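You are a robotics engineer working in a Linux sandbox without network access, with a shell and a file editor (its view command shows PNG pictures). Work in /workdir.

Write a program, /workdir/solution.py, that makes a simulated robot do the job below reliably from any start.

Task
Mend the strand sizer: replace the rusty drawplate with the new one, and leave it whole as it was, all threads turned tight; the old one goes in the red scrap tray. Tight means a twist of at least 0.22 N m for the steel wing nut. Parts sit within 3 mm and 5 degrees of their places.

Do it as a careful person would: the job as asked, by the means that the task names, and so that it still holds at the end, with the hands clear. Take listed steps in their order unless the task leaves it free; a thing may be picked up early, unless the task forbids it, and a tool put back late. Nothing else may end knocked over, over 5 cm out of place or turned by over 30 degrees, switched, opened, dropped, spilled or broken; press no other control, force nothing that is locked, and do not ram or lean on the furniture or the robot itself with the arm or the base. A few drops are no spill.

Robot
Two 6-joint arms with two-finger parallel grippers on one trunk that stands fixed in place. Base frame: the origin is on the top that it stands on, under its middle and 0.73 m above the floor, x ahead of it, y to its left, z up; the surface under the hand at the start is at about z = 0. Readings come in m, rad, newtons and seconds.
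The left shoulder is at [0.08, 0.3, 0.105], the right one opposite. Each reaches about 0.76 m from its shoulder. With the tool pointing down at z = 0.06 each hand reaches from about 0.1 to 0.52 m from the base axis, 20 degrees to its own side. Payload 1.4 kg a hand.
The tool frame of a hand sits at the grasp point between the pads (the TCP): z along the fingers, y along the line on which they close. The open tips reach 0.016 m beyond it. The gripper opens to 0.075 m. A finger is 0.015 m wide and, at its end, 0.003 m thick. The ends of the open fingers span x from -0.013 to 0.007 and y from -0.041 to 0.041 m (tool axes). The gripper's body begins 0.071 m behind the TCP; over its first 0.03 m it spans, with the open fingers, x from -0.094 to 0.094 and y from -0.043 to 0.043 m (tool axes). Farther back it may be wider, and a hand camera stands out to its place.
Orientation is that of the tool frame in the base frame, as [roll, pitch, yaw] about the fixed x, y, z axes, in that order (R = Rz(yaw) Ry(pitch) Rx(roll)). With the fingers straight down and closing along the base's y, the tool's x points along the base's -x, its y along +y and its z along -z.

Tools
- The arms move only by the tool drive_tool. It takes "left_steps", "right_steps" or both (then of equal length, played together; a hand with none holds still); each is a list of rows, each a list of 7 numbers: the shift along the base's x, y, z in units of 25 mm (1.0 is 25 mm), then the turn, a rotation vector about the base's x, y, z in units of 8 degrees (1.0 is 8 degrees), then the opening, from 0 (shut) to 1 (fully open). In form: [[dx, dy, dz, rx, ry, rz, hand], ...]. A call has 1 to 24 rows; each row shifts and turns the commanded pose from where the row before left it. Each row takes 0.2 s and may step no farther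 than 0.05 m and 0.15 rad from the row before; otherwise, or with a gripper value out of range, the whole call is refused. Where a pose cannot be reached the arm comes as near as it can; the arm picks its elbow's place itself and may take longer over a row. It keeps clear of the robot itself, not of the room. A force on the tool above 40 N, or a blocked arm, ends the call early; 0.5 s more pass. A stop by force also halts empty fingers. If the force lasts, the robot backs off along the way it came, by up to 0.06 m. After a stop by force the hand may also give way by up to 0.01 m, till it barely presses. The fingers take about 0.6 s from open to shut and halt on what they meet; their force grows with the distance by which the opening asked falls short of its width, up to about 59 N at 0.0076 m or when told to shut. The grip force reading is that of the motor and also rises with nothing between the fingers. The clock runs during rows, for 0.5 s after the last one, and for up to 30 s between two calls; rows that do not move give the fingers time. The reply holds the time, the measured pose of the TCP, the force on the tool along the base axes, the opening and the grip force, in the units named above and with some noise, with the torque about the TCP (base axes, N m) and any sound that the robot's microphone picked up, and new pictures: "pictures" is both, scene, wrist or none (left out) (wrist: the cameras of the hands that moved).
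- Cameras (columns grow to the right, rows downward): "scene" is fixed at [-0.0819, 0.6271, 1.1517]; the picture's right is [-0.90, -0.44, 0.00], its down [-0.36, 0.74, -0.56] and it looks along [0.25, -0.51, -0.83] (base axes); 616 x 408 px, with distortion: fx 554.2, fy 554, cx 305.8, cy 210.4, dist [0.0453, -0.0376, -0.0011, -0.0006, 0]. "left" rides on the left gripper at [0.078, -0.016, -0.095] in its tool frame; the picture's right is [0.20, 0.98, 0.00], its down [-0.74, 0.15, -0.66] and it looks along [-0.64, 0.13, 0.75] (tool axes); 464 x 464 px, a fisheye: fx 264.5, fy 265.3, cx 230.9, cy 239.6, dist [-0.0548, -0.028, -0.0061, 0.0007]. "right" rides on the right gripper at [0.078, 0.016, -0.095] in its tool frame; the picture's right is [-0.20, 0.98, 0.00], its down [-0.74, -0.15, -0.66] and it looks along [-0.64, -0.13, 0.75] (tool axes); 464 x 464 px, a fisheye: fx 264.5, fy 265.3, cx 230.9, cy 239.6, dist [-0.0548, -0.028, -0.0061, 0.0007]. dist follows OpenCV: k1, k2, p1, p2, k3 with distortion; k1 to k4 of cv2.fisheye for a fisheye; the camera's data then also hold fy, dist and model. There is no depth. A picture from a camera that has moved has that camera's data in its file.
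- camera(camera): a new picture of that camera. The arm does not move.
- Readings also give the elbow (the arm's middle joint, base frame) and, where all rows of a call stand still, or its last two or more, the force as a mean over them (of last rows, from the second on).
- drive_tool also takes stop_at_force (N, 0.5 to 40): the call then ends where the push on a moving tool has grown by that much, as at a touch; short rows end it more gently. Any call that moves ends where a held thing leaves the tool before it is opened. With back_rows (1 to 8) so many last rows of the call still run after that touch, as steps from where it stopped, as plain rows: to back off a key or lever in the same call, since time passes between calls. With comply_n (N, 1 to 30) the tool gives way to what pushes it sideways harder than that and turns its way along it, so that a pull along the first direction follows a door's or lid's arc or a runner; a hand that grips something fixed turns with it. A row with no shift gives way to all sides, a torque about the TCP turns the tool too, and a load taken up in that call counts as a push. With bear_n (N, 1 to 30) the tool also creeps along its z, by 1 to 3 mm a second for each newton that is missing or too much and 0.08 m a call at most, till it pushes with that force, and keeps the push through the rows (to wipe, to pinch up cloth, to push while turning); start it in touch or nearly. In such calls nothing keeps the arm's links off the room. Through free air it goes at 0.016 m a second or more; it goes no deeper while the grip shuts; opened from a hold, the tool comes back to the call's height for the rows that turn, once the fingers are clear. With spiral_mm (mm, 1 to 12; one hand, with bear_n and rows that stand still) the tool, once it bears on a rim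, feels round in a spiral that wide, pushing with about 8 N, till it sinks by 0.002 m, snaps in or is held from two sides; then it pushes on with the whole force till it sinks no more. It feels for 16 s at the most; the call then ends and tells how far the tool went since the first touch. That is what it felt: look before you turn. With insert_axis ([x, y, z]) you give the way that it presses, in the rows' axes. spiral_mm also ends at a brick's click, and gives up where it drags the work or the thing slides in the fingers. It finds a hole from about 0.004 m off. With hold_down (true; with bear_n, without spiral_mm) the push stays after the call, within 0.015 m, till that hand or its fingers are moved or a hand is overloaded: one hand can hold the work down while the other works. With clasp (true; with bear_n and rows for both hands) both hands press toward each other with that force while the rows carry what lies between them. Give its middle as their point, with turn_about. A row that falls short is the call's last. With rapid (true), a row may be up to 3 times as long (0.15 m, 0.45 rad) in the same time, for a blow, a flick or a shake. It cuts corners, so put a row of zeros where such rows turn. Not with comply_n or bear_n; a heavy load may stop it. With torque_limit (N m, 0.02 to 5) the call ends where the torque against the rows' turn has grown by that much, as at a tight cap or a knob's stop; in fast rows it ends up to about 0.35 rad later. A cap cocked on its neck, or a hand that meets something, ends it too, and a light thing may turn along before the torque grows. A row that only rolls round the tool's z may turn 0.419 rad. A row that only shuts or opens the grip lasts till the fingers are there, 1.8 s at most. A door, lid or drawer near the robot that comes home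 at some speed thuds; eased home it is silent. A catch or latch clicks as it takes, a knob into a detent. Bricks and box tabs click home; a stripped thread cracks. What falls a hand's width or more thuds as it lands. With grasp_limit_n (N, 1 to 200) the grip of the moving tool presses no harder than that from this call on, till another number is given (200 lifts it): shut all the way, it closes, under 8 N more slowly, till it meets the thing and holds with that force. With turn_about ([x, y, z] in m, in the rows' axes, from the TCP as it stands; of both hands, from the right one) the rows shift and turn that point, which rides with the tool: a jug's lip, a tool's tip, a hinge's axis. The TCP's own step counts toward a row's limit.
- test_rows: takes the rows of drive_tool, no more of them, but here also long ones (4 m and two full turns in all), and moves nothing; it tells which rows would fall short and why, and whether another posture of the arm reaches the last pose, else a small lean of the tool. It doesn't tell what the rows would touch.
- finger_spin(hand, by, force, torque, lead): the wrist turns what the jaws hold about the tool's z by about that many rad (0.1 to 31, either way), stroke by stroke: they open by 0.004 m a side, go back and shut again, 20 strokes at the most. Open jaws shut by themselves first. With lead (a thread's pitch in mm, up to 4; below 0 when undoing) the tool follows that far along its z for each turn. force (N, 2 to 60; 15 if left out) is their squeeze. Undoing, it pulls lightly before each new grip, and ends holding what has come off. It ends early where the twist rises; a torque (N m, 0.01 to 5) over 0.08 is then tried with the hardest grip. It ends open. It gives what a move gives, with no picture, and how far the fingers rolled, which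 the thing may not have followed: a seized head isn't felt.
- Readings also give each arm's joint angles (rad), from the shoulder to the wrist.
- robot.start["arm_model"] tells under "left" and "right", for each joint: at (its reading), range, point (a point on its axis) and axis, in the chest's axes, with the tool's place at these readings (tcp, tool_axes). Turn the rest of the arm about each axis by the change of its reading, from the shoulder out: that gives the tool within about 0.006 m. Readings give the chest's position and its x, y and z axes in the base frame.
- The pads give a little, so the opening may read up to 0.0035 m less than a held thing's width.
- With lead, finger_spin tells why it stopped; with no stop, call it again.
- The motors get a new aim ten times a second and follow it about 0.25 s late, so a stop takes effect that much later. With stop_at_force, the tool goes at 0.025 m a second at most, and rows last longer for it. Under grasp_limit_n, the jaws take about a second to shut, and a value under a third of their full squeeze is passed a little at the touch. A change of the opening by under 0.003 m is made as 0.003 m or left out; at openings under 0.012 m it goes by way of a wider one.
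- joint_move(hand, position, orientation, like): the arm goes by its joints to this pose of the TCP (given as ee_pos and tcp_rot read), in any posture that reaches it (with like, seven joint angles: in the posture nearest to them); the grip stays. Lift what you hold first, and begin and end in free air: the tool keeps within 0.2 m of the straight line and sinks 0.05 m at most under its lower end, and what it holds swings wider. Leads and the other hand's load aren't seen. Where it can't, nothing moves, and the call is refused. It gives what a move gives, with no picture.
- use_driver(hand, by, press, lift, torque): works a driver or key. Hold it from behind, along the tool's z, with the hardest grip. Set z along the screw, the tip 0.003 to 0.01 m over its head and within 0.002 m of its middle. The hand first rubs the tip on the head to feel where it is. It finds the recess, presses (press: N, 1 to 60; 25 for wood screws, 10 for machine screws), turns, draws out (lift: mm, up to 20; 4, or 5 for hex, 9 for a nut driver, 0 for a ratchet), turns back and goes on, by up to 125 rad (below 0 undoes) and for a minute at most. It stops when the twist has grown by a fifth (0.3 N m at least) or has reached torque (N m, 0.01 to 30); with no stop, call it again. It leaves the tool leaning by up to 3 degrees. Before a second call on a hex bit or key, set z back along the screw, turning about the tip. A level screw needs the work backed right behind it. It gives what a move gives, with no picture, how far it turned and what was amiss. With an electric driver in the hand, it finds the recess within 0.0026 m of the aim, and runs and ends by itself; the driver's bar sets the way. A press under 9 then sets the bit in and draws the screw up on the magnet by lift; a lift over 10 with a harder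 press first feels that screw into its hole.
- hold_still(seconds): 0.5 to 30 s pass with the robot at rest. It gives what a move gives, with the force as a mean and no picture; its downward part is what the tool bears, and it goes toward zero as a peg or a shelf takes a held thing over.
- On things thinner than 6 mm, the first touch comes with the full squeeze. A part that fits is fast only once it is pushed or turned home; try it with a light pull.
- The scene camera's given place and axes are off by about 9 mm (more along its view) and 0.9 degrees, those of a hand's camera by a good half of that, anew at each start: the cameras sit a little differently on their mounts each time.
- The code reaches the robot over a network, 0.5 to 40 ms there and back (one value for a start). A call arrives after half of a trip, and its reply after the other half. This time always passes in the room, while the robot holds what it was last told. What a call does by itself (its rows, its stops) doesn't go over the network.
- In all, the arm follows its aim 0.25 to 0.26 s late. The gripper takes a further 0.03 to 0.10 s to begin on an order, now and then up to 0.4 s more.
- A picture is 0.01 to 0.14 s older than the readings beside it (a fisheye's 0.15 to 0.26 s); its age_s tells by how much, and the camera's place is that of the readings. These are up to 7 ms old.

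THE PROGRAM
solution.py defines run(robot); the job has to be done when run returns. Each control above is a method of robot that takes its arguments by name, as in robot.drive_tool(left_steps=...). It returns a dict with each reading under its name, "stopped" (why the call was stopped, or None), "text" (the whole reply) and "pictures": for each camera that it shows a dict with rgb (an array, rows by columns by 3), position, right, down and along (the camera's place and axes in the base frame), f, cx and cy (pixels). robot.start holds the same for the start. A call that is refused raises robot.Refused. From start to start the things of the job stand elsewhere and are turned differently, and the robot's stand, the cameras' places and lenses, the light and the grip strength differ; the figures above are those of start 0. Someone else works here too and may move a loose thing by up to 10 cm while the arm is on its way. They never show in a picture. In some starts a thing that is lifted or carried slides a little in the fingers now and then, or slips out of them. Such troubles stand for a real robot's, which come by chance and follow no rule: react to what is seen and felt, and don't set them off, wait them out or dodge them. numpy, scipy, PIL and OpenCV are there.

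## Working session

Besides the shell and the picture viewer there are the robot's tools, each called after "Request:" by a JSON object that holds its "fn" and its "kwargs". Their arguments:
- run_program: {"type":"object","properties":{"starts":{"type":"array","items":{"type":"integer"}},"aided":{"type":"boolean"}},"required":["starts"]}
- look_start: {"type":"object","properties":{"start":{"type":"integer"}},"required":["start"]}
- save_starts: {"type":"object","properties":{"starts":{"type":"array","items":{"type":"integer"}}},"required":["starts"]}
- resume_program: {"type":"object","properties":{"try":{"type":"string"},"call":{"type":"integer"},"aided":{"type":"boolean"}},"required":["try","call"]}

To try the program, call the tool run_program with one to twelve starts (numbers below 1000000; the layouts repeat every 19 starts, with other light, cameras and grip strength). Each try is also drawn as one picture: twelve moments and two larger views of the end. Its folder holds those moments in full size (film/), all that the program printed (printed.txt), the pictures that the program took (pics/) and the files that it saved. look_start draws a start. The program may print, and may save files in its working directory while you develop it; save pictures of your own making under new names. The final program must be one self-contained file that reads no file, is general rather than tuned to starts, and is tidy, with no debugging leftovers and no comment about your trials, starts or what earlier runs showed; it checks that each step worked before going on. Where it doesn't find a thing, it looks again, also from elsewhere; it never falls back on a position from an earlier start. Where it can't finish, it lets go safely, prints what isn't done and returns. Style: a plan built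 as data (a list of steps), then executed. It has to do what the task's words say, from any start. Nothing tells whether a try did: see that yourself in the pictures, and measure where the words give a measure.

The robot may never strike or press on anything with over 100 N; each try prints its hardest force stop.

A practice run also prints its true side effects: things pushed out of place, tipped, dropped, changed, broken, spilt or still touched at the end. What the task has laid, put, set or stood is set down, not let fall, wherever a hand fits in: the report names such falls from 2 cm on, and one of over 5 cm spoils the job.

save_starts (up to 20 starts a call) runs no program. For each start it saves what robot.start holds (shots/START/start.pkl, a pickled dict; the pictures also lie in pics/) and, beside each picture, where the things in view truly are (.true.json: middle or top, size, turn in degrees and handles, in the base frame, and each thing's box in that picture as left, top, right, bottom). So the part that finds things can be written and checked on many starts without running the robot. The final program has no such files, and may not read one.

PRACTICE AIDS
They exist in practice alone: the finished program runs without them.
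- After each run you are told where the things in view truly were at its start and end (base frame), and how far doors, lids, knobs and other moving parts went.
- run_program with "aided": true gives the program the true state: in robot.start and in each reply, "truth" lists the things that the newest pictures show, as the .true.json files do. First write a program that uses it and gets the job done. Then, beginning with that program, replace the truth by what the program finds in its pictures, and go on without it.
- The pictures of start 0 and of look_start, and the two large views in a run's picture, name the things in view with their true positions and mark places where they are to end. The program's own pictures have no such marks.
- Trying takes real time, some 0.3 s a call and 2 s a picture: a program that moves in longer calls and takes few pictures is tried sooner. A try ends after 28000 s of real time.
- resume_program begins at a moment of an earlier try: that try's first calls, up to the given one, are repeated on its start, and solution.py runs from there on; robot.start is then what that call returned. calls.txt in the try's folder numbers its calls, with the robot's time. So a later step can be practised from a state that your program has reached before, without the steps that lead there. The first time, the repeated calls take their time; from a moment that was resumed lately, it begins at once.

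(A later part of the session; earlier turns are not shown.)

```bash
cd /workdir && cat src/g_job.py | sed -n 430,850p
```

```text
        """Let go of a plate. One that stands on its edge sinks flat, leaning on a finger all the way."""
        part = arm.load
        if arm.grasp.makeshift:
            return self.release(arm, shifted(arm.tool @ arm.held, EZ * (floor - part.lowest(arm.tool @ arm.held))))
        arm.relax()
        start, stand = arm.tool, upright(arm.tool @ arm.held)
        way = np.sign(stand[:3, 0] @ toward)
        tips, aims, gaps = start[2, 3] - stand[2, 3] - TIP, [], []
        for lean in np.repeat(np.arange(0, 91, 6), 2) * DEG:
            reach, height = part.size[2] * np.sin(lean), np.clip(part.size[2] * np.cos(lean) - 20 * MM, 6 * MM, tips)
            gap = 12 * MM + 63 * MM * np.sin(lean) ** 2
            shift = way * stand[:3, 0] * (reach + 2 * MM - gap / 2) * (lean > 0) + EZ * (height - tips)
            aims.append(arm.aim_for(shifted(start, shift)))
            gaps.append(gap / 0.075)
        arm.load, part.place = None, stand @ pose((way * 1.5 * MM, 0, 1.5 * MM), rot(EY * way * np.pi / 2))
        arm.unhindered(arm.drive(aims, gaps))
        arm.unhindered(arm.move(shifted(arm.tool, EZ * 0.06), stride=0.015))

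    @staticmethod
    def stance(part, grasp, held):
        """How a held part can be set down: upright, or as nearly so as the hand can lean. A flat plate stays flat."""
        tool, hand = inv(held), hand_points(grasp.width + 6 * MM)
        if part.thin:
            flat = part.laid(rot(EY * np.sign(tool[0, 2]) * np.pi / 2))
            return shifted(flat, EZ * max(0, -carry(flat @ tool, hand)[:, 2].min())) if grasp.makeshift else pose()
        lean, axis = np.arccos(np.clip(-tool[2, 2], -1, 1)), unit(np.cross(EZ, tool[:3, 2]))
        for most in np.arange(55 if part.round else 42, -1, -5) * DEG:
            place = part.laid(rot(axis * max(lean - most, 0)))
            if (carry(place @ tool, hand)[:, 2] > 0.1 * (TIP - hand[:, 2]) - MM).all():
                break
        return place

    def bare_places(self, arm, part, grasp, held, stance, reserved, span):
        """Places on bare bench for a part in this stance, those close to its home first."""
        bench = self.bench
        room, charted = bench.elbow_room(reserved), bench.charted()
        cells, lean = GRID[::4, ::4].reshape(-1, 3), slant(stance @ inv(held))
        offsets = (cells - arm.shoulder)[:, :2]
        usable = (at_cells(room, cells) > 25 * MM) & (abs(np.linalg.norm(offsets, axis=1) - 0.28) < span - 0.03 * lean)
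        usable &= carry(inv(bench.robot.place), cells)[:, 0] > 0.09
        cells, azimuths, options = cells[usable], heading(offsets[usable].T), []
        way = np.linalg.norm((cells - part.home[:3, 3])[:, :2], axis=1)
        if self.stretched(arm, part):
            way += 3 * (np.linalg.norm((cells - self.nearest(part.home[:3, 3]).shoulder)[:, :2], axis=1) - 0.38).clip(0)
        for yaw in np.arange(-180, 180, 30 if part.round and lean < 0.3 else 15) * DEG:
            place = spin(yaw) @ stance
            tool = place @ inv(held)
            least = at_cells(room, cells[:, None] + carry(place, part.points)).min(1)
            hand = swept([tool], grasp.opening)[hand_points(0)[:, 2] > -0.11]
            known = at_cells(charted, cells[:, None] + hand).all(1)
            roll = abs(wrap(arm.polar(tool)[2] + arm.azimuth(tool[:3, 3]) - azimuths))
            inward = -lean * np.cos(heading(tool[:3, 2]) - azimuths)
            cost = way - 2 * least.clip(0, 0.04) + 0.01 * roll + 0.05 * inward
            good = known & (least > 12 * MM) & (roll < 100 * DEG) & (inward < 0.2)
            if part is bench.new:  # so that this hand can take it by the end that serves to pass it on
                good &= abs(wrap(heading(place[:3, 1] * arm.shoulder[1]) - azimuths)) < 105 * DEG
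            options += [(value, shifted(place, at)) for value, at in zip(cost[good], cells[good])]
        return [place for _, place in sorted(options, key=lambda option: option[0])]

    def parking(self, arm, part, grasp, held, reserved=()):
        """A place for a part with room for the hand: close by, or else farther off, or else as the part lay."""
        stance, lying = self.stance(part, grasp, held), part.laid(grasp.lay)
        wishes = (stance, list(reserved), 0.12, 18 * MM), (stance, [], 0.24, 10 * MM), (lying, [], 0.2, 10 * MM)
        for *wish, berth in wishes:
            awkward = []
            for place in self.bare_places(arm, part, grasp, held, *wish):
                if len(awkward) > 4 or any(np.linalg.norm((place - other)[:2, 3]) < 0.04 for other in awkward):
                    continue
                tool = place @ inv(held)
                tools = [shifted(levelled(tool), EZ * 0.03), shifted(tool, EZ * 0.02), tool]
                tools += self.way_out(part, place, tool)
                room = self.bench.clearance(swept(tools, grasp.opening), part)
                if room > berth and max(map(arm.strain, tools)) < 0.1 * DEG:
                    if arm.load is not part or self.route(arm, tools[0])[1] == 0:
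                        return place
                    awkward.append(place)
            if awkward:
                return awkward[0]
        raise Trouble(f"there is no bare place for the {part.name}")

    def set_down(self, arm, place, leeway=6 * MM):
        """Lower the load from just above a place till it bears there."""
        arm.settle(shifted(place @ inv(arm.held), EZ * 0.015), 2 * MM)
        if self.lower(arm, place @ inv(arm.held), 8 * MM) > leeway:
            raise Trouble(f"something is in the way of the {arm.load.name}")

    def park(self, arm):
        """Set the load down on the bench. A place is kept free for the bar; one that fails is not tried again."""
        part, bar, reserved = arm.load, self.bench.parts["clamp bar"], []
        if bar.mounted and (choice := self.choose(bar, self.freed(bar))):
            porter, grasp = choice
            reserved = [copy(bar)]
            reserved[0].place = self.parking(porter, bar, grasp, inv(grasp.tool))
        place = self.parking(arm, part, arm.grasp, arm.held, reserved)
        self.bench.shunned.append(place[:3, 3])
        self.travel(arm, shifted(levelled(place @ inv(arm.held)), EZ * 0.03))
        self.bench.look(arm)
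        self.set_down(arm, place)
        self.bench.shunned.pop()
        place = arm.tool @ arm.held
        if part.thin:
            self.lay_down(arm, place[:3, 0])
        elif tipping(place) < 70 * DEG:
            self.release(arm, pose([*place[:2, 3], part.lowest(place)], upright(place)))
        else:
            self.release(arm, place)
        self.watch(arm, part)

    @staticmethod
    def freed(part, by=6 * MM):
        """A part's place straight above its home, just free of the sizer."""
        return pose([*part.home[:2, 3], part.entry + by])

    def sidestep(self, arm):
        """Take a plate to the side of the sizer, so that it passes the studs at a distance."""
        beside = shifted(self.freed(arm.load, 10 * MM), EX * np.sign(arm.shoulder[0]) * 0.045)
        self.travel(arm, beside @ inv(arm.held))
        self.bench.look(arm)

    def square_up(self, arm):
        """Stand a plate on the sizer's base, where it cannot fall between the slack fingers, and grip it anew."""
        part, grasp = arm.load, arm.grasp
        stand = shifted(part.home, EX * np.sign(arm.shoulder[0]) * 0.031)
        self.sidestep(arm)
        arm.unhindered(arm.move(shifted(stand, EZ * 0.02) @ inv(arm.held), stride=0.015))
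        self.bench.look(arm)
        self.set_down(arm, stand, 15 * MM)
        arm.relax()
        stand = upright(pose([*(arm.tool @ arm.held)[:2, 3], stand[2, 3]], arm.tool @ arm.held))
        arm.open(grasp.width + 4 * MM)
        arm.settle(stand @ grasp.tool)
        self.grip(arm, part, grasp)
        self.lift(arm, part, grasp, stand)

    @staticmethod
    def aim(arm, place, aside=0.0):
        """The tool pose that brings the load to a place, or some mm aside. A round part keeps its turn."""
        if arm.load.round:
            place = pose(place[:3, 3], upright(arm.tool @ arm.held))
        return shifted(place, EY * aside * MM) @ inv(arm.held)

    def insert(self, arm, roll=0.0):
        """Bring the load over its place, line it up by pictures and lower it till it is seated. Where it catches,
        it is drawn up and tried anew, also a little to either side."""
        part = arm.load
        if part.thin and np.linalg.norm((arm.tool @ arm.held)[:2, 3]) > 0.01:
            self.sidestep(arm)
        over = self.freed(part, 10 * MM) @ inv(arm.held)
        self.travel(arm, arm.at_polar(over[2, 3], *arm.polar(over)[:2], roll) if part.round else over)
        entered, catch, seated = (-7 * MM, 6, 9 * MM) if part.thin else (-4 * MM, 12, 3.5 * MM)
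        for aside in (0, 0, 1.5, -1.5):
            for rise, within in ((7 * MM, MM), (4 * MM, 0.6 * MM)):
                self.bench.look(arm)
                if part.thin and apart(inv(arm.grasp.tool), arm.held, 0.07) > 14 * MM:
                    raise Trouble(f"the {part.name} sits askew in the fingers")
                arm.settle(self.aim(arm, self.freed(part, rise), aside), within)
            free = arm.force[2] + catch
            if (self.lower(arm, self.aim(arm, self.freed(part, entered), aside), 2 * MM) < MM and arm.force[2] < free
                    and self.lower(arm, self.aim(arm, part.seat)) < seated):
                return
            self.draw_up(arm)
        raise Trouble(f"the {part.name} does not go in")


# ---------------------------------------------------------------- the steps of the job

STROKE_END, WINGS_PASS = 90 * DEG, 64 * MM


class Job(Handler):

    def take_off(self, part):
        """Set a part on the bench, unless it stands there already."""
        if self.holder(part) or part.lowest(part.place) > 4 * MM or slant(part.place) > 3 * DEG:
            self.park(self.pick(part, self.freed(part)))

    def put_on(self, part):
        if not part.mounted:
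            arm = self.take(part, self.freed(part), part.home)
            self.insert(arm)
            self.release(arm, part.home)
            if not self.bench.seated(self.bench.look(arm), part, part.home):
                self.bench.forget(part)
                raise Trouble(f"the {part.name} does not sit in its place")
        part.place, part.mounted = part.home, True

    def in_tray(self, part):
        corners = carry(inv(self.bench.tray.place) @ part.place, part.shape.corners)
        return (abs(corners) < self.bench.tray.size * (0.5, 0.5, 1) + 5 * MM).all()

    def scrap(self, part):
        """Lay the plate in the tray. If it has fallen in, one try is made to lay it down anew."""
        if self.holder(part) or part.fell or not self.in_tray(part):
            part.fell = False
            arm = self.pick(part, *[self.freed(part)] * part.mounted, self.bench.tray.place)
            if np.linalg.norm(arm.tool[:2, 3]) < 0.03 and not arm.grasp.makeshift:
                self.sidestep(arm)
            self.into_tray(arm)
            self.watch(arm, part)
            if not self.in_tray(part):
                raise Trouble(f"the {part.name} does not lie in the tray")

    def into_tray(self, arm):
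        tray, stance = self.bench.tray, self.stance(arm.load, arm.grasp, arm.held)
        foot = pose((0 if arm.grasp.makeshift else -24 * MM, 0, 4 * MM))
        stand = min((foot @ spin(turn) @ stance for turn in (0, np.pi)),
                    key=lambda stand: abs(arm.polar(tray.place @ stand @ inv(arm.held))[2]))
        self.travel(arm, shifted(tray.place @ stand, EZ * 0.04) @ inv(arm.held))
        view = self.bench.look(arm)
        if not self.bench.follow(view, tray):
            self.find(tray, [view])
            raise Trouble("the tray is not where it was")
        arm.settle(shifted(tray.place @ stand, EZ * 0.03) @ inv(arm.held), 2 * MM)
        if self.lower(arm, tray.place @ stand @ inv(arm.held), 8 * MM) > 12 * MM:
            raise Trouble("the plate did not reach the tray's floor")
        self.lay_down(arm, tray.place[:3, 0], foot[2, 3])

    # ---- the wing nuts

    @staticmethod
    def on_nut(arm, part, roll):
        at = carry(part.place, part.grasps[0].tool[:3, 3])
        return arm.at_polar(at[2], *arm.polar(pose(at))[:2], roll)

    def rolling(self, arm, part, to, lead=0.0):
        """The commands that roll the hand round a stud, rising by `lead` for each rad."""
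        start = arm.polar(arm.tool)[2]
        rolls = np.linspace(start, to, 2 + int(abs(to - start) / 0.402))[1:]
        return arm.way(arm.aim, [shifted(self.on_nut(arm, part, roll), EZ * lead * (roll - start)) for roll in rolls])

    def stroke(self, arm, part, to, limit):
        """Turn a gripped nut along its thread. Tells why the turn stopped short, or None."""
        start, lead = arm.polar(arm.tool)[2], PITCH / (2 * np.pi)
        stopped = arm.drive(self.rolling(arm, part, to, lead), torque_limit=limit)
        turned = arm.polar(arm.tool)[2] - start
        part.place = shifted(part.place @ spin(turned), EZ * lead * turned)
        return stopped

    def regrip(self, arm, part, roll):
        """Open wide, roll back over the wings and take the hub again."""
        aims = [arm.aim] + self.rolling(arm, part, roll)
        arm.unhindered(arm.drive(aims, [WINGS_PASS / 0.075] * len(aims)))
        self.grip(arm, part, part.grasps[0])

    @staticmethod
    def wing_roll(arm, part, way):
        """The roll at which the fingers lie along the wings, at the start of a stroke this way round."""
        roll = heading(part.place[:3, 0]) - arm.azimuth(part.place[:3, 3])
        return wrap(roll + way * 30 * DEG, np.pi) - way * 30 * DEG

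    def take_hub(self, part, way):
        """Take a nut that is on its stud by its hub. Where the wings were misjudged, a light grip finds the way."""
        arm, grasp = self.nearest(part.place[:3, 3]), part.grasps[0]
        over = self.above(part, part.place, part.place @ grasp.tool)
        self.travel(arm, shifted(self.on_nut(arm, part, self.wing_roll(arm, part, way)), over))
        arm.open(WINGS_PASS)
        self.bench.look(arm)
        roll = arm.polar(arm.tool)[2]
        arm.settle(shifted(self.on_nut(arm, part, roll), over), 2 * MM)
        arm.unhindered(arm.creep(shifted(self.on_nut(arm, part, roll), EZ * 2 * MM), 12 * MM, stop_at_force=25))
        self.bench.follow_nut(self.bench.look(arm), part)
        for _ in range(7):
            roll = self.wing_roll(arm, part, way)
            arm.unhindered(arm.drive(self.rolling(arm, part, roll)))
            arm.settle(self.on_nut(arm, part, roll), MM)
            arm.open(0, grasp_limit_n=8)
            if arm.gap < grasp.width - 6 * MM:
                self.bench.forget(part)
                raise Trouble(f"the {part.name} is not on its stud")
            if arm.gap < grasp.width + 1.5 * MM:
                self.grip(arm, part, grasp)
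                return arm
            arm.open(WINGS_PASS)
            part.place = part.place @ spin(27 * DEG)
        raise Trouble(f"the fingers do not get at the hub of the {part.name}")

    @staticmethod
    def comes_off(arm):
        """Whether the gripped nut follows a light pull."""
        start, aim = arm.tool, arm.aim
        arm.creep(shifted(start, EZ * 7 * MM), 3.5 * MM)
        if arm.tool[2, 3] - start[2, 3] > 4 * MM:
            return True
        arm.drive(arm.line(arm.aim, aim, 7 * MM))
        return False

    def unscrew(self, part):
        if part.mounted:
            arm = self.take_hub(part, 1)
            for _ in range(20):
                stopped = self.stroke(arm, part, STROKE_END, 0.35)
                if (stopped or part.place[2, 3] > THREAD_TOP - 2 * MM) and self.comes_off(arm):
                    self.lift(arm, part, part.grasps[0], shifted(self.bench.forget(part), EZ * 6 * MM))
                    break
                arm.unhindered(stopped)
                self.regrip(arm, part, -STROKE_END)
            else:
                raise Trouble(f"the {part.name} does not come off")
        self.take_off(part)

    def start_thread(self, part):
        """Set a nut on its stud and give it half a turn, bearing on it lightly. It must then resist a pull."""
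        arm = self.take(part, self.freed(part))
        self.insert(arm, STROKE_END)
        arm.relax()
        part.place = pose([*part.seat[:2, 3], arm.tool[2, 3] - arm.grasp.tool[2, 3] - MM], upright(arm.tool @ arm.held))
        self.stroke(arm, part, -STROKE_END, 0.3)
        if self.comes_off(arm):
            self.bench.forget(part)
            raise Trouble(f"the {part.name} does not catch its thread")
        part.place[2, 3] = THREAD_TOP - PITCH / 2
        part.mounted, arm.load = True, None
        self.regrip(arm, part, STROKE_END)
        return arm

    def screw_on(self, part):
        arm = self.take_hub(part, -1) if part.mounted else self.start_thread(part)
        for _ in range(20):
            if self.stroke(arm, part, -STROKE_END, 0.3):
                break
            self.regrip(arm, part, STROKE_END)
        else:
            raise Trouble(f"the {part.name} does not get tight")
        if part.place[2, 3] > part.home[2, 3] + 3 * MM:
            raise Trouble(f"the {part.name} stopped short of its collar")
        self.tighten(arm, part)
        arm.relax()
        arm.open(part.grasps[0].width + 6 * MM, WINGS_PASS)
        arm.unhindered(arm.move(shifted(arm.tool, self.above(part, part.place, arm.tool)), stride=0.015))
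        self.bench.follow_nut(self.bench.look(arm), part)

    @staticmethod
    def tighten(arm, part):
        """Turn on in small steps till the twist is well over what is asked."""
        enough = max(arm.torque[2] + 0.35, 0.5)
        for _ in range(15):
            arm.unhindered(arm.drive([arm.aim @ spin(4 * DEG)] * 3))
            print('   tz', arm.torque[2], np.degrees(arm.polar(arm.tool)[2]))  # dev
            if arm.torque[2] > enough:
                return
        raise Trouble(f"the {part.name} does not get tight")

    # ---- going through the plan

    def clear_hands(self):
        """Bring each working hand up into free air; an empty one opens first."""
        for arm in self.arms:
            if arm.load:
                self.draw_up(arm)
            elif not arm.resting:
                arm.open(min(arm.gap + 0.02, 0.075))
                height, (azimuth, radius, *turn) = arm.tool[2, 3], arm.polar(arm.tool)
                height += np.clip(0.155 - height, 0.005, 0.05)
                arm.move(arm.at_polar(height, azimuth, max(radius, min(height, 0.15)), *turn), stride=0.015)
            if abs(arm.tool[2, 1]) > 0.5:
                arm.move(shifted(levelled(arm.tool), EZ * 0.01))

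    def recover(self, afresh):
        """After a trouble: free the hands and find what is lost. To start `afresh`, a load is set down. The new
        plate would fall flat, and is gripped anew instead."""
        self.clear_hands()
        for arm in self.arms:
            if arm.load is self.bench.new and not arm.grasp.makeshift:
                self.square_up(arm)
            elif afresh and arm.load and not arm.load.thin:
                self.park(arm)
        for part in self.bench.parts.values():
            if part.place is None and not self.holder(part) and not (part is self.bench.new and self.bench.racked):
                self.seek(part)
                if part.off_seat() < 4 * MM:
                    part.place, part.mounted = pose(part.seat[:3, 3], part.place if part.round else None), True

    def attempt(self, action, *arguments):
        """Do something, and anew after each trouble. Tells whether it is done."""
            try:
                if tried:
                    self.recover(afresh=tried % 3 == 0)
                action(*arguments)
                return True
            except (Trouble, self.robot.Refused, ValueError, cv2.error) as trouble:
                print(f"Trouble: {trouble}")
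                import traceback; traceback.print_exc() if not isinstance(trouble, Trouble) else 0  # dev
        return False

    def let_go(self):
        """Set down what is held, and draw both hands back."""
        self.clear_hands()
        for arm in self.arms:
            if arm.load:
                self.park(arm)
        self.withdraw()


PLAN = [
    ("survey", None),
    ("unscrew", "right wing nut"),
    ("unscrew", "left wing nut"),
    ("take_off", "left collar"),
    ("take_off", "right collar"),
    ("take_off", "clamp bar"),
    ("scrap", "rusty plate"),
    ("put_on", "new plate"),
    ("put_on", "clamp bar"),
    ("put_on", "right collar"),
    ("put_on", "left collar"),
    ("screw_on", "left wing nut"),
    ("screw_on", "right wing nut"),
    ("withdraw", None),
]


def run(robot):
    job = Job(robot)
    for index, (step, name) in enumerate(PLAN):
        if not job.attempt(getattr(job, step), *([job.bench.parts[name]] if name else [])):
            job.attempt(job.let_go)
            left = (" ".join(filter(None, entry)).replace("_", " ") for entry in PLAN[index:])
            print("Not done:", "; ".join(left))
            return
    print("The sizer is mended, and the rusty plate lies in the scrap tray.")
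```

```bash
cd /workdir && cat src/e_arm.py src/d_things.py
```

```text
from d_things import *  # dev


# ---------------------------------------------------------------- the arms

MOST_ROLL = 150 * DEG


class Trouble(Exception):
    """A step did not come out as it should."""


class OutOfReach(Trouble):
    """An arm fell short of a pose, so as not to meet the robot."""


class Chain:
    """The joints of one arm, as the robot describes them."""

    USED = [0, 1, 3, 4, 5, 6]

    def __init__(self, model, chest):
        self.zero, self.range = (np.array(model[key])[self.USED] for key in ("at", "range"))
        self.points = carry(chest, np.array(model["point"])[self.USED])
        self.axes = unit(np.array(model["axis"])[self.USED] @ chest[:3, :3].T)
        self.tool = chest @ pose(model["tcp"], Rotation.from_matrix(np.transpose(model["tool_axes"])).as_matrix())

    def forward(self, angles):
        """The tool's pose, and how it moves with each joint."""
        frame, axes, points = np.eye(4), [], []
        for turn, axis, point in zip(rot(self.axes * (angles - self.zero)[:, None]), self.axes, self.points):
            axes.append(frame[:3, :3] @ axis)
            points.append(carry(frame, point))
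            frame = frame @ pose(point - turn @ point, turn)
        frame = frame @ self.tool
        return frame, np.hstack([np.cross(axes, frame[:3, 3] - points), axes]).T

    def inverse(self, goal, angles):
        for _ in range(40):
            frame, rates = self.forward(angles)
            miss = np.r_[goal[:3, 3] - frame[:3, 3], rotvec(goal[:3, :3] @ frame[:3, :3].T)]
            if abs(miss).max() < 2e-5:
                return angles
            step = np.linalg.solve(rates.T @ rates + 1e-6 * np.eye(6), rates.T @ miss)
            angles = angles + step * min(1, 0.4 / abs(step).max())
        return None

    def leeway(self, angles):
        return min((angles - self.range[:, 0]).min(), (self.range[:, 1] - angles).min())


class Arm:
    """One arm. It learns from its pictures how its true pose in the sizer's frame differs from its readings."""

    STAND, OFFSET, SAG, MOUNT, PLAY = slice(0, 6), slice(6, 12), slice(12, 15), slice(15, 21), slice(21, 27)
    PLAY_SIZE = np.array([0.15, 0.12, 0.2, 0.3, 0.3, 0.3]) * DEG

    def __init__(self, robot, side):
        start = robot.start
        self.robot, self.side, self.stand = robot, side, pose()
        self.chain = Chain(start["arm_model"][side], pose(start["chest position"], np.transpose(start["chest axes"])))
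        self.state = np.zeros(27)
        self.state[self.SAG] = 0.0, 0.09, 0.0
        self.doubt = np.diag(np.r_[np.zeros(6), np.full(6, 2 * DEG), np.full(3, 0.05), np.full(3, 4.5 * MM),
                                   np.full(3, 0.35 * DEG), self.PLAY_SIZE] ** 2)
        self.angles = np.array(start[side + "_joint angles"])[Chain.USED]
        self.take(start)
        self.aim, self.grip = self.reading, 1.0
        self.load, self.grasp, self.held, self.resting, self.missed = None, None, None, False, []
        self.mount = inv(self.reading) @ View(start["pictures"][side]).read

    # ---- where the hand is

    def anchor(self, sizer, doubt):
        """From now on, reckon in the frame of the sizer, which has about this pose in the base frame."""
        self.stand = inv(sizer)
        self.doubt[self.STAND, self.STAND] = doubt

    def take(self, reply):
        """Note the readings of a reply."""
        side = self.side
        self.reply = reply
        self.reading = pose(reply[side + "_ee_pos"], Rotation.from_euler("xyz", reply[side + "_tcp_rot"]).as_matrix())
        self.gap = reply[side + "_finger_gap"]
        self.force = self.stand[:3, :3] @ reply[side + "_wrist_force"]
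        self.torque = self.stand[:3, :3] @ reply[side + "_ft_torque"]
        rough = np.array(reply[side + "_joint angles"])[Chain.USED]
        exact = self.chain.inverse(self.reading, rough)
        angles = rough if exact is None else exact
        kept = np.ones(27)
        kept[self.PLAY] = np.exp(-abs(angles - self.angles) / 0.25 - 0.02)
        self.state, self.doubt = kept * self.state, np.outer(kept, kept) * self.doubt
        self.doubt[self.PLAY, self.PLAY] += np.diag((1 - kept[self.PLAY] ** 2) * self.PLAY_SIZE ** 2)
        self.angles = angles

    def bend(self, state, angles):
        """How far the joints truly are from their readings."""
        levers = -self.chain.forward(angles)[1][2, 1:4]
        return state[self.OFFSET] + state[self.PLAY] + np.r_[0, state[self.SAG] * (levers - 0.15), 0, 0]

    def tool_at(self, state, angles):
        return motion(state[self.STAND]) @ self.stand @ self.chain.forward(angles + self.bend(state, angles))[0]

    def camera_at(self, state):
        return self.tool_at(state, self.angles) @ motion(state[self.MOUNT]) @ self.mount

    def hand_at(self, state):
        """The tool's pose in the camera's frame."""
        return inv(motion(state[self.MOUNT]) @ self.mount)

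    tool = property(lambda self: self.tool_at(self.state, self.angles))
    camera = property(lambda self: self.camera_at(self.state))
    hand = property(lambda self: self.hand_at(self.state))
    shoulder = property(lambda self: carry(motion(self.state[self.STAND]) @ self.stand, self.chain.points[0]))

    def rates(self, predict, state):
        back = inv(predict(state))
        return np.column_stack([six_of(back @ predict(state + d)) for d in np.eye(27) * 1e-5]) / 1e-5

    def expect(self, predict):
        """A pose that follows from the state, and its doubt."""
        rates = self.rates(predict, self.state)
        return predict(self.state), rates @ self.doubt @ rates.T + spread(0.1 * MM, 0.03 * DEG)

    def learn(self, predict, fit):
        """Correct the state by a pose that was measured in a picture."""
        noise = np.linalg.inv(fit.info + np.linalg.inv(spread(0.1, 1.0))) + spread(0.1 * MM, 0.03 * DEG)
        state = self.state
        for _ in range(3):
            rates = self.rates(predict, state)
            gain = self.doubt @ rates.T @ np.linalg.inv(rates @ self.doubt @ rates.T + noise)
            state = self.state + gain @ (six_of(inv(predict(state)) @ fit.place) + rates @ (state - self.state))
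        doubt = self.doubt - gain @ rates @ self.doubt
        self.state, self.doubt = state, (doubt + doubt.T) / 2

    # ---- moving

    def azimuth(self, point):
        return heading(np.asarray(point) - self.shoulder)

    def polar(self, tool):
        """A tool pose as azimuth and radius round the shoulder, roll, and the two parts of its lean."""
        azimuth, lean = self.azimuth(tool[:3, 3]), np.cross(-EZ, tool[:3, 2])
        lean = unit(lean) * slant(tool)
        roll = wrap(heading(rot(-lean) @ -tool[:3, 0]) - azimuth)
        return np.array([azimuth, np.linalg.norm((tool[:3, 3] - self.shoulder)[:2]), roll, *lean[:2]])

    def at_polar(self, height, azimuth, radius, roll=0.0, *lean):
        at = np.r_[self.shoulder[:2] + radius * np.array([np.cos(azimuth), np.sin(azimuth)]), height]
        return pose(at, rot([*(lean or (0, 0)), 0]) @ downward(at, azimuth + roll)[:3, :3])

    def drawn_in(self, height, azimuth, roll):
        """A pose close to the shoulder; azimuth and roll count toward the robot's middle."""
        inward = 1 if self.side == "right" else -1
        return self.at_polar(height, heading(self.stand[:3, 0]) + inward * azimuth, 0.2, inward * roll)

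    def solve(self, goal):
        """The joint readings at which the tool truly has this pose, and how far they and the true angles go too near
        the joints' ends."""
        azimuth, _, roll = self.polar(goal)[:3]
        seed = np.array([(azimuth - heading(self.stand[:3, 0])) * np.sign(self.chain.axes[0, 2]), 0.1, 1.7, 1.2,
                         np.pi / 2, roll * np.sign(self.chain.axes[5, 2])])
        true = self.chain.inverse(inv(motion(self.state[self.STAND]) @ self.stand) @ goal, seed)
        if true is None:
            return None, 1.0
        angles = true - self.bend(self.state, true - self.bend(self.state, true))
        return angles, max(0.02 - self.chain.leeway(angles), -self.chain.leeway(true))

    def eased(self, goal):
        """A pose, leaning outward no more than it takes to reach it, and the joint readings for it."""
        lean, (outward, radius, roll) = 0.0, self.polar(goal)[:3]
        while lean < 70 * DEG and abs(roll) < MOST_ROLL and radius < 0.6:
            leaning = pose(goal[:3, 3], tilt(lean, outward) @ goal[:3, :3])
            angles, lack = self.solve(leaning)
            if lack <= 0:
                return leaning, angles
            lean += min(0.45 * lack + 0.1 * DEG, 6 * DEG)
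        raise Trouble(f"the {self.side} arm does not reach a pose")

    def strain(self, goal):
        """The lean that the arm would have to add to reach a pose. It counts more if the wrist is rolled near its
        end, or if the arm has fallen short of a pose close by."""
        try:
            leaning, angles = self.eased(goal)
        except Trouble:
            return np.inf
        lean = np.linalg.norm(rotvec(leaning @ inv(goal)))
        rolled = max(0, abs(angles[5]) + 0.15 - self.chain.range[5, 1])
        offs = [apart(pose([*goal[:2, 3], miss[2, 3]], goal), miss, 0.08) for miss in self.missed]
        return lean + 0.3 * rolled + sum(max(0, 1 - off / 0.06) for off in offs) if lean < 30 * DEG else np.inf

    def aim_for(self, goal):
        return self.chain.forward(self.eased(goal)[1])[0]

    def drive(self, aims, grips=None, **options):
        """Play commanded poses, one a row. Tells why the call stopped, or None."""
        grips = grips or [self.grip] * len(aims)
        for first in range(0, len(aims), 24):
            rows, at = [], self.aim
            for aim, grip in zip(aims[first:first + 24], grips[first:]):
                step = np.r_[aim[:3, 3] - at[:3, 3], rotvec(aim @ inv(at))].round(4)  # the robot takes no finer steps
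                at = pose(at[:3, 3] + step[:3], rot(step[3:]) @ at[:3, :3])
                rows.append([*(step[:3] / 0.025), *(step[3:] / (8 * DEG)), float(grip)])
            self.take(self.robot.drive_tool(**{self.side + "_steps": rows}, **options))
            stopped, short = self.reply["stopped"], "out of reach" in self.reply["text"]
            self.grip, self.aim = rows[-1][6], self.reading if stopped or short else at
            if self.load and self.gap < max(self.grasp.width - 5.5 * MM, 0.7 * MM):
                lost, self.load = self.load, None
                lost.fell, lost.last_place = True, self.tool @ self.held
                raise Trouble(f"the {lost.name} has slipped out of the fingers")
            if stopped:
                return stopped
            if short:
                self.missed.append(self.tool @ inv(self.reading) @ aims[-1])
                raise OutOfReach(f"the {self.side} arm would meet the robot")
        return None

    @staticmethod
    def line(start, end, stride):
        """Commanded poses on the straight way between two. A mere roll may go in longer rows."""
        shift, turn = end[:3, 3] - start[:3, 3], rotvec(end @ inv(start))
        way, angle = np.linalg.norm(shift), np.linalg.norm(turn)
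        off_axis = np.linalg.norm(np.cross(turn, start[:3, 2]))
        count = min(max(way / stride, angle / 0.145), max(way / (1.3 * MM), angle / 0.41, off_axis / (2 * DEG)))
        count = max(1, int(np.ceil(count)))
        return [pose(start[:3, 3] + shift * t, rot(turn * t) @ start[:3, :3]) for t in np.arange(1, count + 1) / count]

    def way(self, start, goals, stride=0.035):
        aims = [start]
        for goal in goals:
            aims += self.line(aims[-1], self.aim_for(goal), stride)
        return aims[1:]

    def move(self, *goals, stride=0.035, **options):
        return self.drive(self.way(self.aim, goals, stride), **options)

    def creep(self, goal, stride=0.01, **options):
        """A short move that allows for how far the soft joints now trail their command."""
        lag = (self.aim[:3, 3] - self.reading[:3, 3]).clip(-3 * MM, 3 * MM)
        twist = rotvec(self.aim @ inv(self.reading)).clip(-DEG, DEG)
        aim = self.aim_for(goal)
        return self.drive(self.line(self.aim, pose(aim[:3, 3] + lag, rot(twist) @ aim[:3, :3]), stride), **options)

    def arrive(self):
        """In free air the tool ends close to its command. If not, it is held up, or a stop has changed the command."""
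        astray = apart(self.aim, self.reading, 0.1)
        held_up = astray > 8 * MM and np.linalg.norm(self.force) > 4
        if held_up:
            self.relax()
        if astray > 5 * MM:
            self.aim = self.reading
        self.unhindered(held_up and "something holds it up")

    def settle(self, goal, within=0.7 * MM):
        for _ in range(5):
            if apart(self.eased(goal)[0], self.tool, 0.06) < within:
                return
            self.unhindered(self.creep(goal))

    def unhindered(self, stopped):
        if stopped:
            raise Trouble(f"the {self.side} arm was stopped: {stopped}")

    def relax(self):
        """Take the command back to where the tool is, so that it presses on nothing."""
        self.drive(self.line(self.aim, self.reading, 0.01))

    def open(self, *gaps, **options):
        return self.drive([self.aim] * len(gaps), [np.clip(gap / 0.075, 0, 1) for gap in gaps], **options)

    def picture(self):
        return View(self.robot.camera(camera=self.side)["pictures"][self.side])
from c_view import *  # dev


# ---------------------------------------------------------------- the things of the job (mm)
# The sizer's frame serves as the room's: its origin is on the bench under the sizer's middle, y runs along the
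# clamp bar to the left, z up. A loose part's origin is the middle of its underside.

STUD_Y, STUD_TOP, POST_TOP, THREAD_TOP, PITCH = 74 * MM, 125 * MM, 80 * MM, 117.5 * MM, 1.25 * MM
TIP = 15.5 * MM


def chamfered(x, y, z, cut):
    return box(both(x), both(y - cut), (z,)) + box(both(x - cut), both(y), (z,))


def placed(pieces, place):
    return [(carry(place, np.array(corners) * MM) / MM, colour) for corners, colour in pieces]


FRAME = [(box(both(44.8), both(124.9), (1.5, 22.2)), "wood")]
FRAME += [(box(both(16.8), (47 * s, 91.7 * s), (22.2, 80)), "wood") for s in (-1, 1)]
STUDS = [(drum(4, (80, 122), 74 * s, 12) + drum(2.7, (125,), 74 * s, 12), "steel") for s in (-1, 1)]
BAR = [(box(both(17), both(91.9), (0, 16)), "green")]
COLLAR = [(drum(11, (0, 14.2)), "brass")]
WING = [(8, 3.4), (10.9, 2.9), (17.2, 5.7), (24.5, 16.2), (21.3, 22.9), (13.7, 20.7), (8, 10)]
NUT = [(drum(9.45, (0, 11.3)), "steel")]
NUT += [([(r * s, y, z) for r, z in WING for y in both(1.5)], "steel") for s in (-1, 1)]
OLD_PLATE, NEW_PLATE = ([(box(both(1.5), both(55), (0, 55)), colour)] for colour in ("rust", "steel"))
# A plate's holes lie in this strip, and grow wider toward its y.
HOLES = np.array(box([0], np.arange(-40, 41), np.arange(23, 33))) * MM
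# Standing on wood, the new plate mirrors it: only its top edge stands out.
NEW_PLATE_STANDING = Shape((box(both(1.5), both(55), (54.9, 55)), "grey"),
                           (box(both(1.5), both(55), (0, 54.9)), "wood"))
RACK = [(box(both(24.9), both(75), (0, 5)), "wood")]
RACK += [(box((2 * s, 13.8 * s), both(57.7), (5, 20.5)), "wood") for s in (-1, 1)]
RACKED = pose(EZ * 6 * MM)
TRAY = [(box(both(58), both(83), (0, 4)), "red")]
TRAY += [(box((57 * s, 60 * s), both(84), (0, 30)), "red") for s in (-1, 1)]
TRAY += [(box(both(60), (82 * s, 85 * s), (0, 30)), "red") for s in (-1, 1)]
TRAY_HULL = [(chamfered(57.7, 83, 1, 7) + chamfered(60.1, 84.6, 28, 7), "red")]
# The leaflet stands like a tent. It is given a berth at its ends, and more at its ridge, where the wrist passes.
LEAFLET_FOOT = np.array([96.5, 210]) * MM
LEAFLET = [(box(both(96.5), both(210), [0]) + box([0], both(210), [268]), "grey")]
LEAFLET_BERTH = [(box(both(max(96.5 - 0.36 * z, 55)), both(235 + z / 5), (z, z + 30)), "grey")
                 for z in range(0, 270, 30)]
ROBOT = [(drum(48, (0, 70)), "black"), (drum(26, (70, 600)), "black")]
ROBOT += [(box((15, 105), (255 * s, 345 * s), (0, 240)), "black") for s in (-1, 1)]
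ROBOT += [(box((22, 98), (198 * s, 402 * s), (0, 5)), "black") for s in (-1, 1)]

# A finger's cross-sections in the tool's frame: z, x from, x to, y from, y to.
FINGER = np.array([(15.4, -6.7, 5.1, 0, 2.9), (-10.7, -29.2, 5.1, 0.6, 7.35), (-54.4, -61.6, 5.5, 3.6, 25.1)])
PALM = Shape((box((-90, 15), both(75), (-130, -50)), "black"))


def finger_cuts(gap, side, sections=FINGER):
    return [box((a, b), side * (gap / MM / 2 + np.array([c, d])), (z,)) for z, a, b, c, d in sections]


def fingers(gap):
    cuts = [finger_cuts(gap, side) for side in (-1, 1)]
    return Shape(*[(finger[k] + finger[k + 1], "black") for finger in cuts for k in (0, 1)])


def finger_edges(gap):
    """Points along the edges of the fingers' ends."""
    return np.vstack([np.linspace(*finger_cuts(gap, side)[:2], 20).reshape(-1, 3) for side in (-1, 1)]) * MM


def hand_points(gap):
    """Points all over the hand, in the tool's frame: the fingers with a wide berth, its body, wrist and camera."""
    points = []
    for t in np.linspace(0, 1, 9):
        ys = gap / MM / 2 + np.array([3.6 * t, 2.9 + 24 * t])
        points += box(np.linspace(-6.7 - 87.3 * t, 5.3, 2 + int(4 * t)), (*ys, *-ys), (15.4 - 81.4 * t,))
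    points += box(np.linspace(-94, 7, 6), np.linspace(-50, 50, 6), (-66,))
    points += box((-94, -44, 7), (-50, 0, 50), np.arange(-100, -230, -30))
    points += box((35, 62, 92), (-30, 0, 30), (-82, -115))
    return np.array(points) * MM


class Thing:
    """Something on the bench: its shape, how it looks, the room that it is given, and its pose if that is known."""

    def __init__(self, name, pieces, place=None, looks=None, berth=None):
        self.name, self.pieces, self.place, self.colour = name, pieces, place, pieces[0][1]
        self.shape, self.looks, self.berth = (Shape(*(solid or pieces)) for solid in (pieces, looks, berth))
        self.low, self.high = (np.array([edge(corners, axis=0) for corners, _ in self.berth.pieces]) * MM
                               for edge in (np.min, np.max))
        self.size, self.middle = self.high.max(0) - self.low.min(0), (self.high.max(0) + self.low.min(0)) / 2
        # A nut mirrors what is round it and has thin wings: less of it shows, and only at the right turn.
        self.likeness, self.wobble = (0.42, np.arange(-20, 21, 10) * DEG) if pieces is NUT else (0.6, [0])

    def distance(self, points):
        """How far points are from the boxes round the thing's pieces."""
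        inside = carry(inv(self.place), points)[..., None, :]
        return np.linalg.norm(inside - inside.clip(self.low, self.high), axis=-1).min(-1)

    def doubt(self, place, shift, turn, rise, tip=0.2 * DEG):
        """The doubt of a pose on a level top, in the thing's own frame."""
        return moved_doubt(pose(self.middle, inv(place)), spread([shift, shift, rise], [tip, tip, turn]))

    def laid(self, turn):
        """The pose in which the thing, turned like this, touches a level top with its middle over the origin."""
        corners = carry(pose(turn=turn), self.shape.corners - self.middle)
        return pose(-EZ * corners[:, 2].min(), turn) @ pose(-self.middle)


class Grasp:
    """The tool's pose in a part's frame, and the part's width there.

    A makeshift grasp only serves to set up a part that lies turned as `lay` tells.
    """

    def __init__(self, tool, width, makeshift=0.0, spare=21 * MM, lay=np.eye(3)):
        self.tool, self.width, self.makeshift, self.lay = tool, width, makeshift, lay
        self.opening = min(width + spare, 0.075)


class Part(Thing):
    """A part that belongs at `home`, sinks to `seat` by its weight, and is free once its underside is above `entry`.

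    `rests` are the ways in which it can lie: a turn, and after how many degrees round the vertical it looks the same.
    `pinches` are for a part that lies anyhow: the line on which the fingers close, a point on it, the width there,
    and how far the fingertips go beyond that line.
    """

    def __init__(self, name, pieces, bores, home, entry, grasps, rests, pinches):
        super().__init__(name, pieces, pose(home), pieces + bores)
        self.home, self.entry, self.grasps, self.rests, self.pinches = pose(home), entry, grasps, rests, pinches
        self.seat, self.mounted, self.fell, self.last_place, self.tried = self.home, True, False, self.home, []
        self.round, self.thin = self.size.max() < 0.06, self.size.min() < 0.005
        corners = self.shape.corners
        self.points = np.linspace(corners, corners * (1, -1, 1), 1 if self.round else 15).reshape(-1, 3)

    last_known = property(lambda self: carry(self.last_place, self.middle))

    def lowest(self, place):
        return carry(place, self.shape.corners)[:, 2].min()

    def off_seat(self):
        """How far the part is from its seat, whichever way round it is."""
        middle = np.linalg.norm(carry(self.place, self.middle) - carry(self.seat, self.middle))
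        turn = slant(self.place) if self.round else max(slant(self.place), abs(self.place[1, 0]))
        return middle + turn * self.size.max() / 2

    def makeshifts(self):
        """Grasps from above for the part as it lies."""
        down = -self.place[2, :3]
        for rank, (across, at, width, deepest) in enumerate(self.pinches):
            along, shorts = unit(down - across * (across @ down)), np.linspace(0, max(deepest, 2), 4)
            for y, pitch, short in product((-across, across), (0, -15, 15, -30, 30, -40, 40), shorts):
                z = rot(across * pitch * DEG) @ along
                tool = pose(at + z * ((deepest - short) * MM - TIP), np.column_stack([np.cross(y, z), y, z]))
                if z @ down > 0.72 and not self.shape.holds(carry(tool, finger_edges((width + 1) * MM))).any():
                    for spare in (21, 9):
                        cost = 2 + 0.6 * rank + 0.01 * abs(pitch) + 0.3 * short + 0.04 * (21 - spare)
                        yield Grasp(tool, width * MM, cost, spare * MM, self.place[:3, :3])


def grasps_across(hold, width):
    """Grasps across a long part: at its middle or a little aside, upright or leaning along it."""
    return [Grasp(downward((0, -way * aside * MM, hold), way * np.pi / 2, lean * DEG, way * np.pi / 2), width)
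            for way in (-1, 1) for aside in (0, 15) for lean in (-10, -5, 0, 5, 10, 15)]


def nut(name, y):
    grasps = [Grasp(downward(EZ * 19.5 * MM, yaw), 19 * MM) for yaw in (0, np.pi)]
    rests = [(np.eye(3), 180), (rot(EX * 121 * DEG), 360)]
    rests += [(rot(EX * 90 * DEG) @ rot(EZ * roll * DEG), 360) for roll in (-19, 0, 19)]
    pinches = [(EZ, EZ * 5.6 * MM, 11.3, -0.5), (EY, EZ * 5.6 * MM, 19, 2), (EX, EZ * 16.2 * MM, 49, 8)]
    part = Part(name, NUT, [(drum(4.1, (-0.1, 11.4)), "black")], (0, y, 110 * MM), STUD_TOP, grasps, rests, pinches)
    part.place, part.seat = part.home @ spin(np.pi / 2), pose((0, y, THREAD_TOP))
    return part


def collar(name, y):
    grasps = [Grasp(downward(EZ * 18.5 * MM, yaw * DEG), 21.4 * MM) for yaw in range(0, 360, 30)]
    rests = [(np.eye(3), 1), (rot(EX * 90 * DEG), 180)]
    pinches = [(EZ, EZ * 7.1 * MM, 14.2, -0.5), (EX, EZ * 7.1 * MM, 21.4, 6)]
    return Part(name, COLLAR, [], (0, y, 96 * MM), STUD_TOP, grasps, rests, pinches)


def bar(name):
    bores = [(drum(4.7, (-0.1, 16.1), y), "black") for y in both(74)]
    rests = [(np.eye(3), 180), (rot(EY * 90 * DEG), 180)]
    pinches = [(across, np.array([0, y, 8]) * MM, width, depth)
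               for y in (0, -30, 30) for across, width, depth in ((EX, 34, 5), (EZ, 16, 0))]
    return Part(name, BAR, bores, (0, 0, POST_TOP), STUD_TOP, grasps_across(19.5 * MM, 34 * MM), rests, pinches)


def plate(name, pieces, asides):
    rests = [(np.eye(3), 180), (rot(EY * 90 * DEG), 180)]
    pinches = [(EZ, np.array([0, y, 27.5]) * MM, 55, 4.5) for y in asides]
    return Part(name, pieces, [], (0, 0, 24.3 * MM), POST_TOP, grasps_across(50 * MM, 3 * MM), rests, pinches)
```

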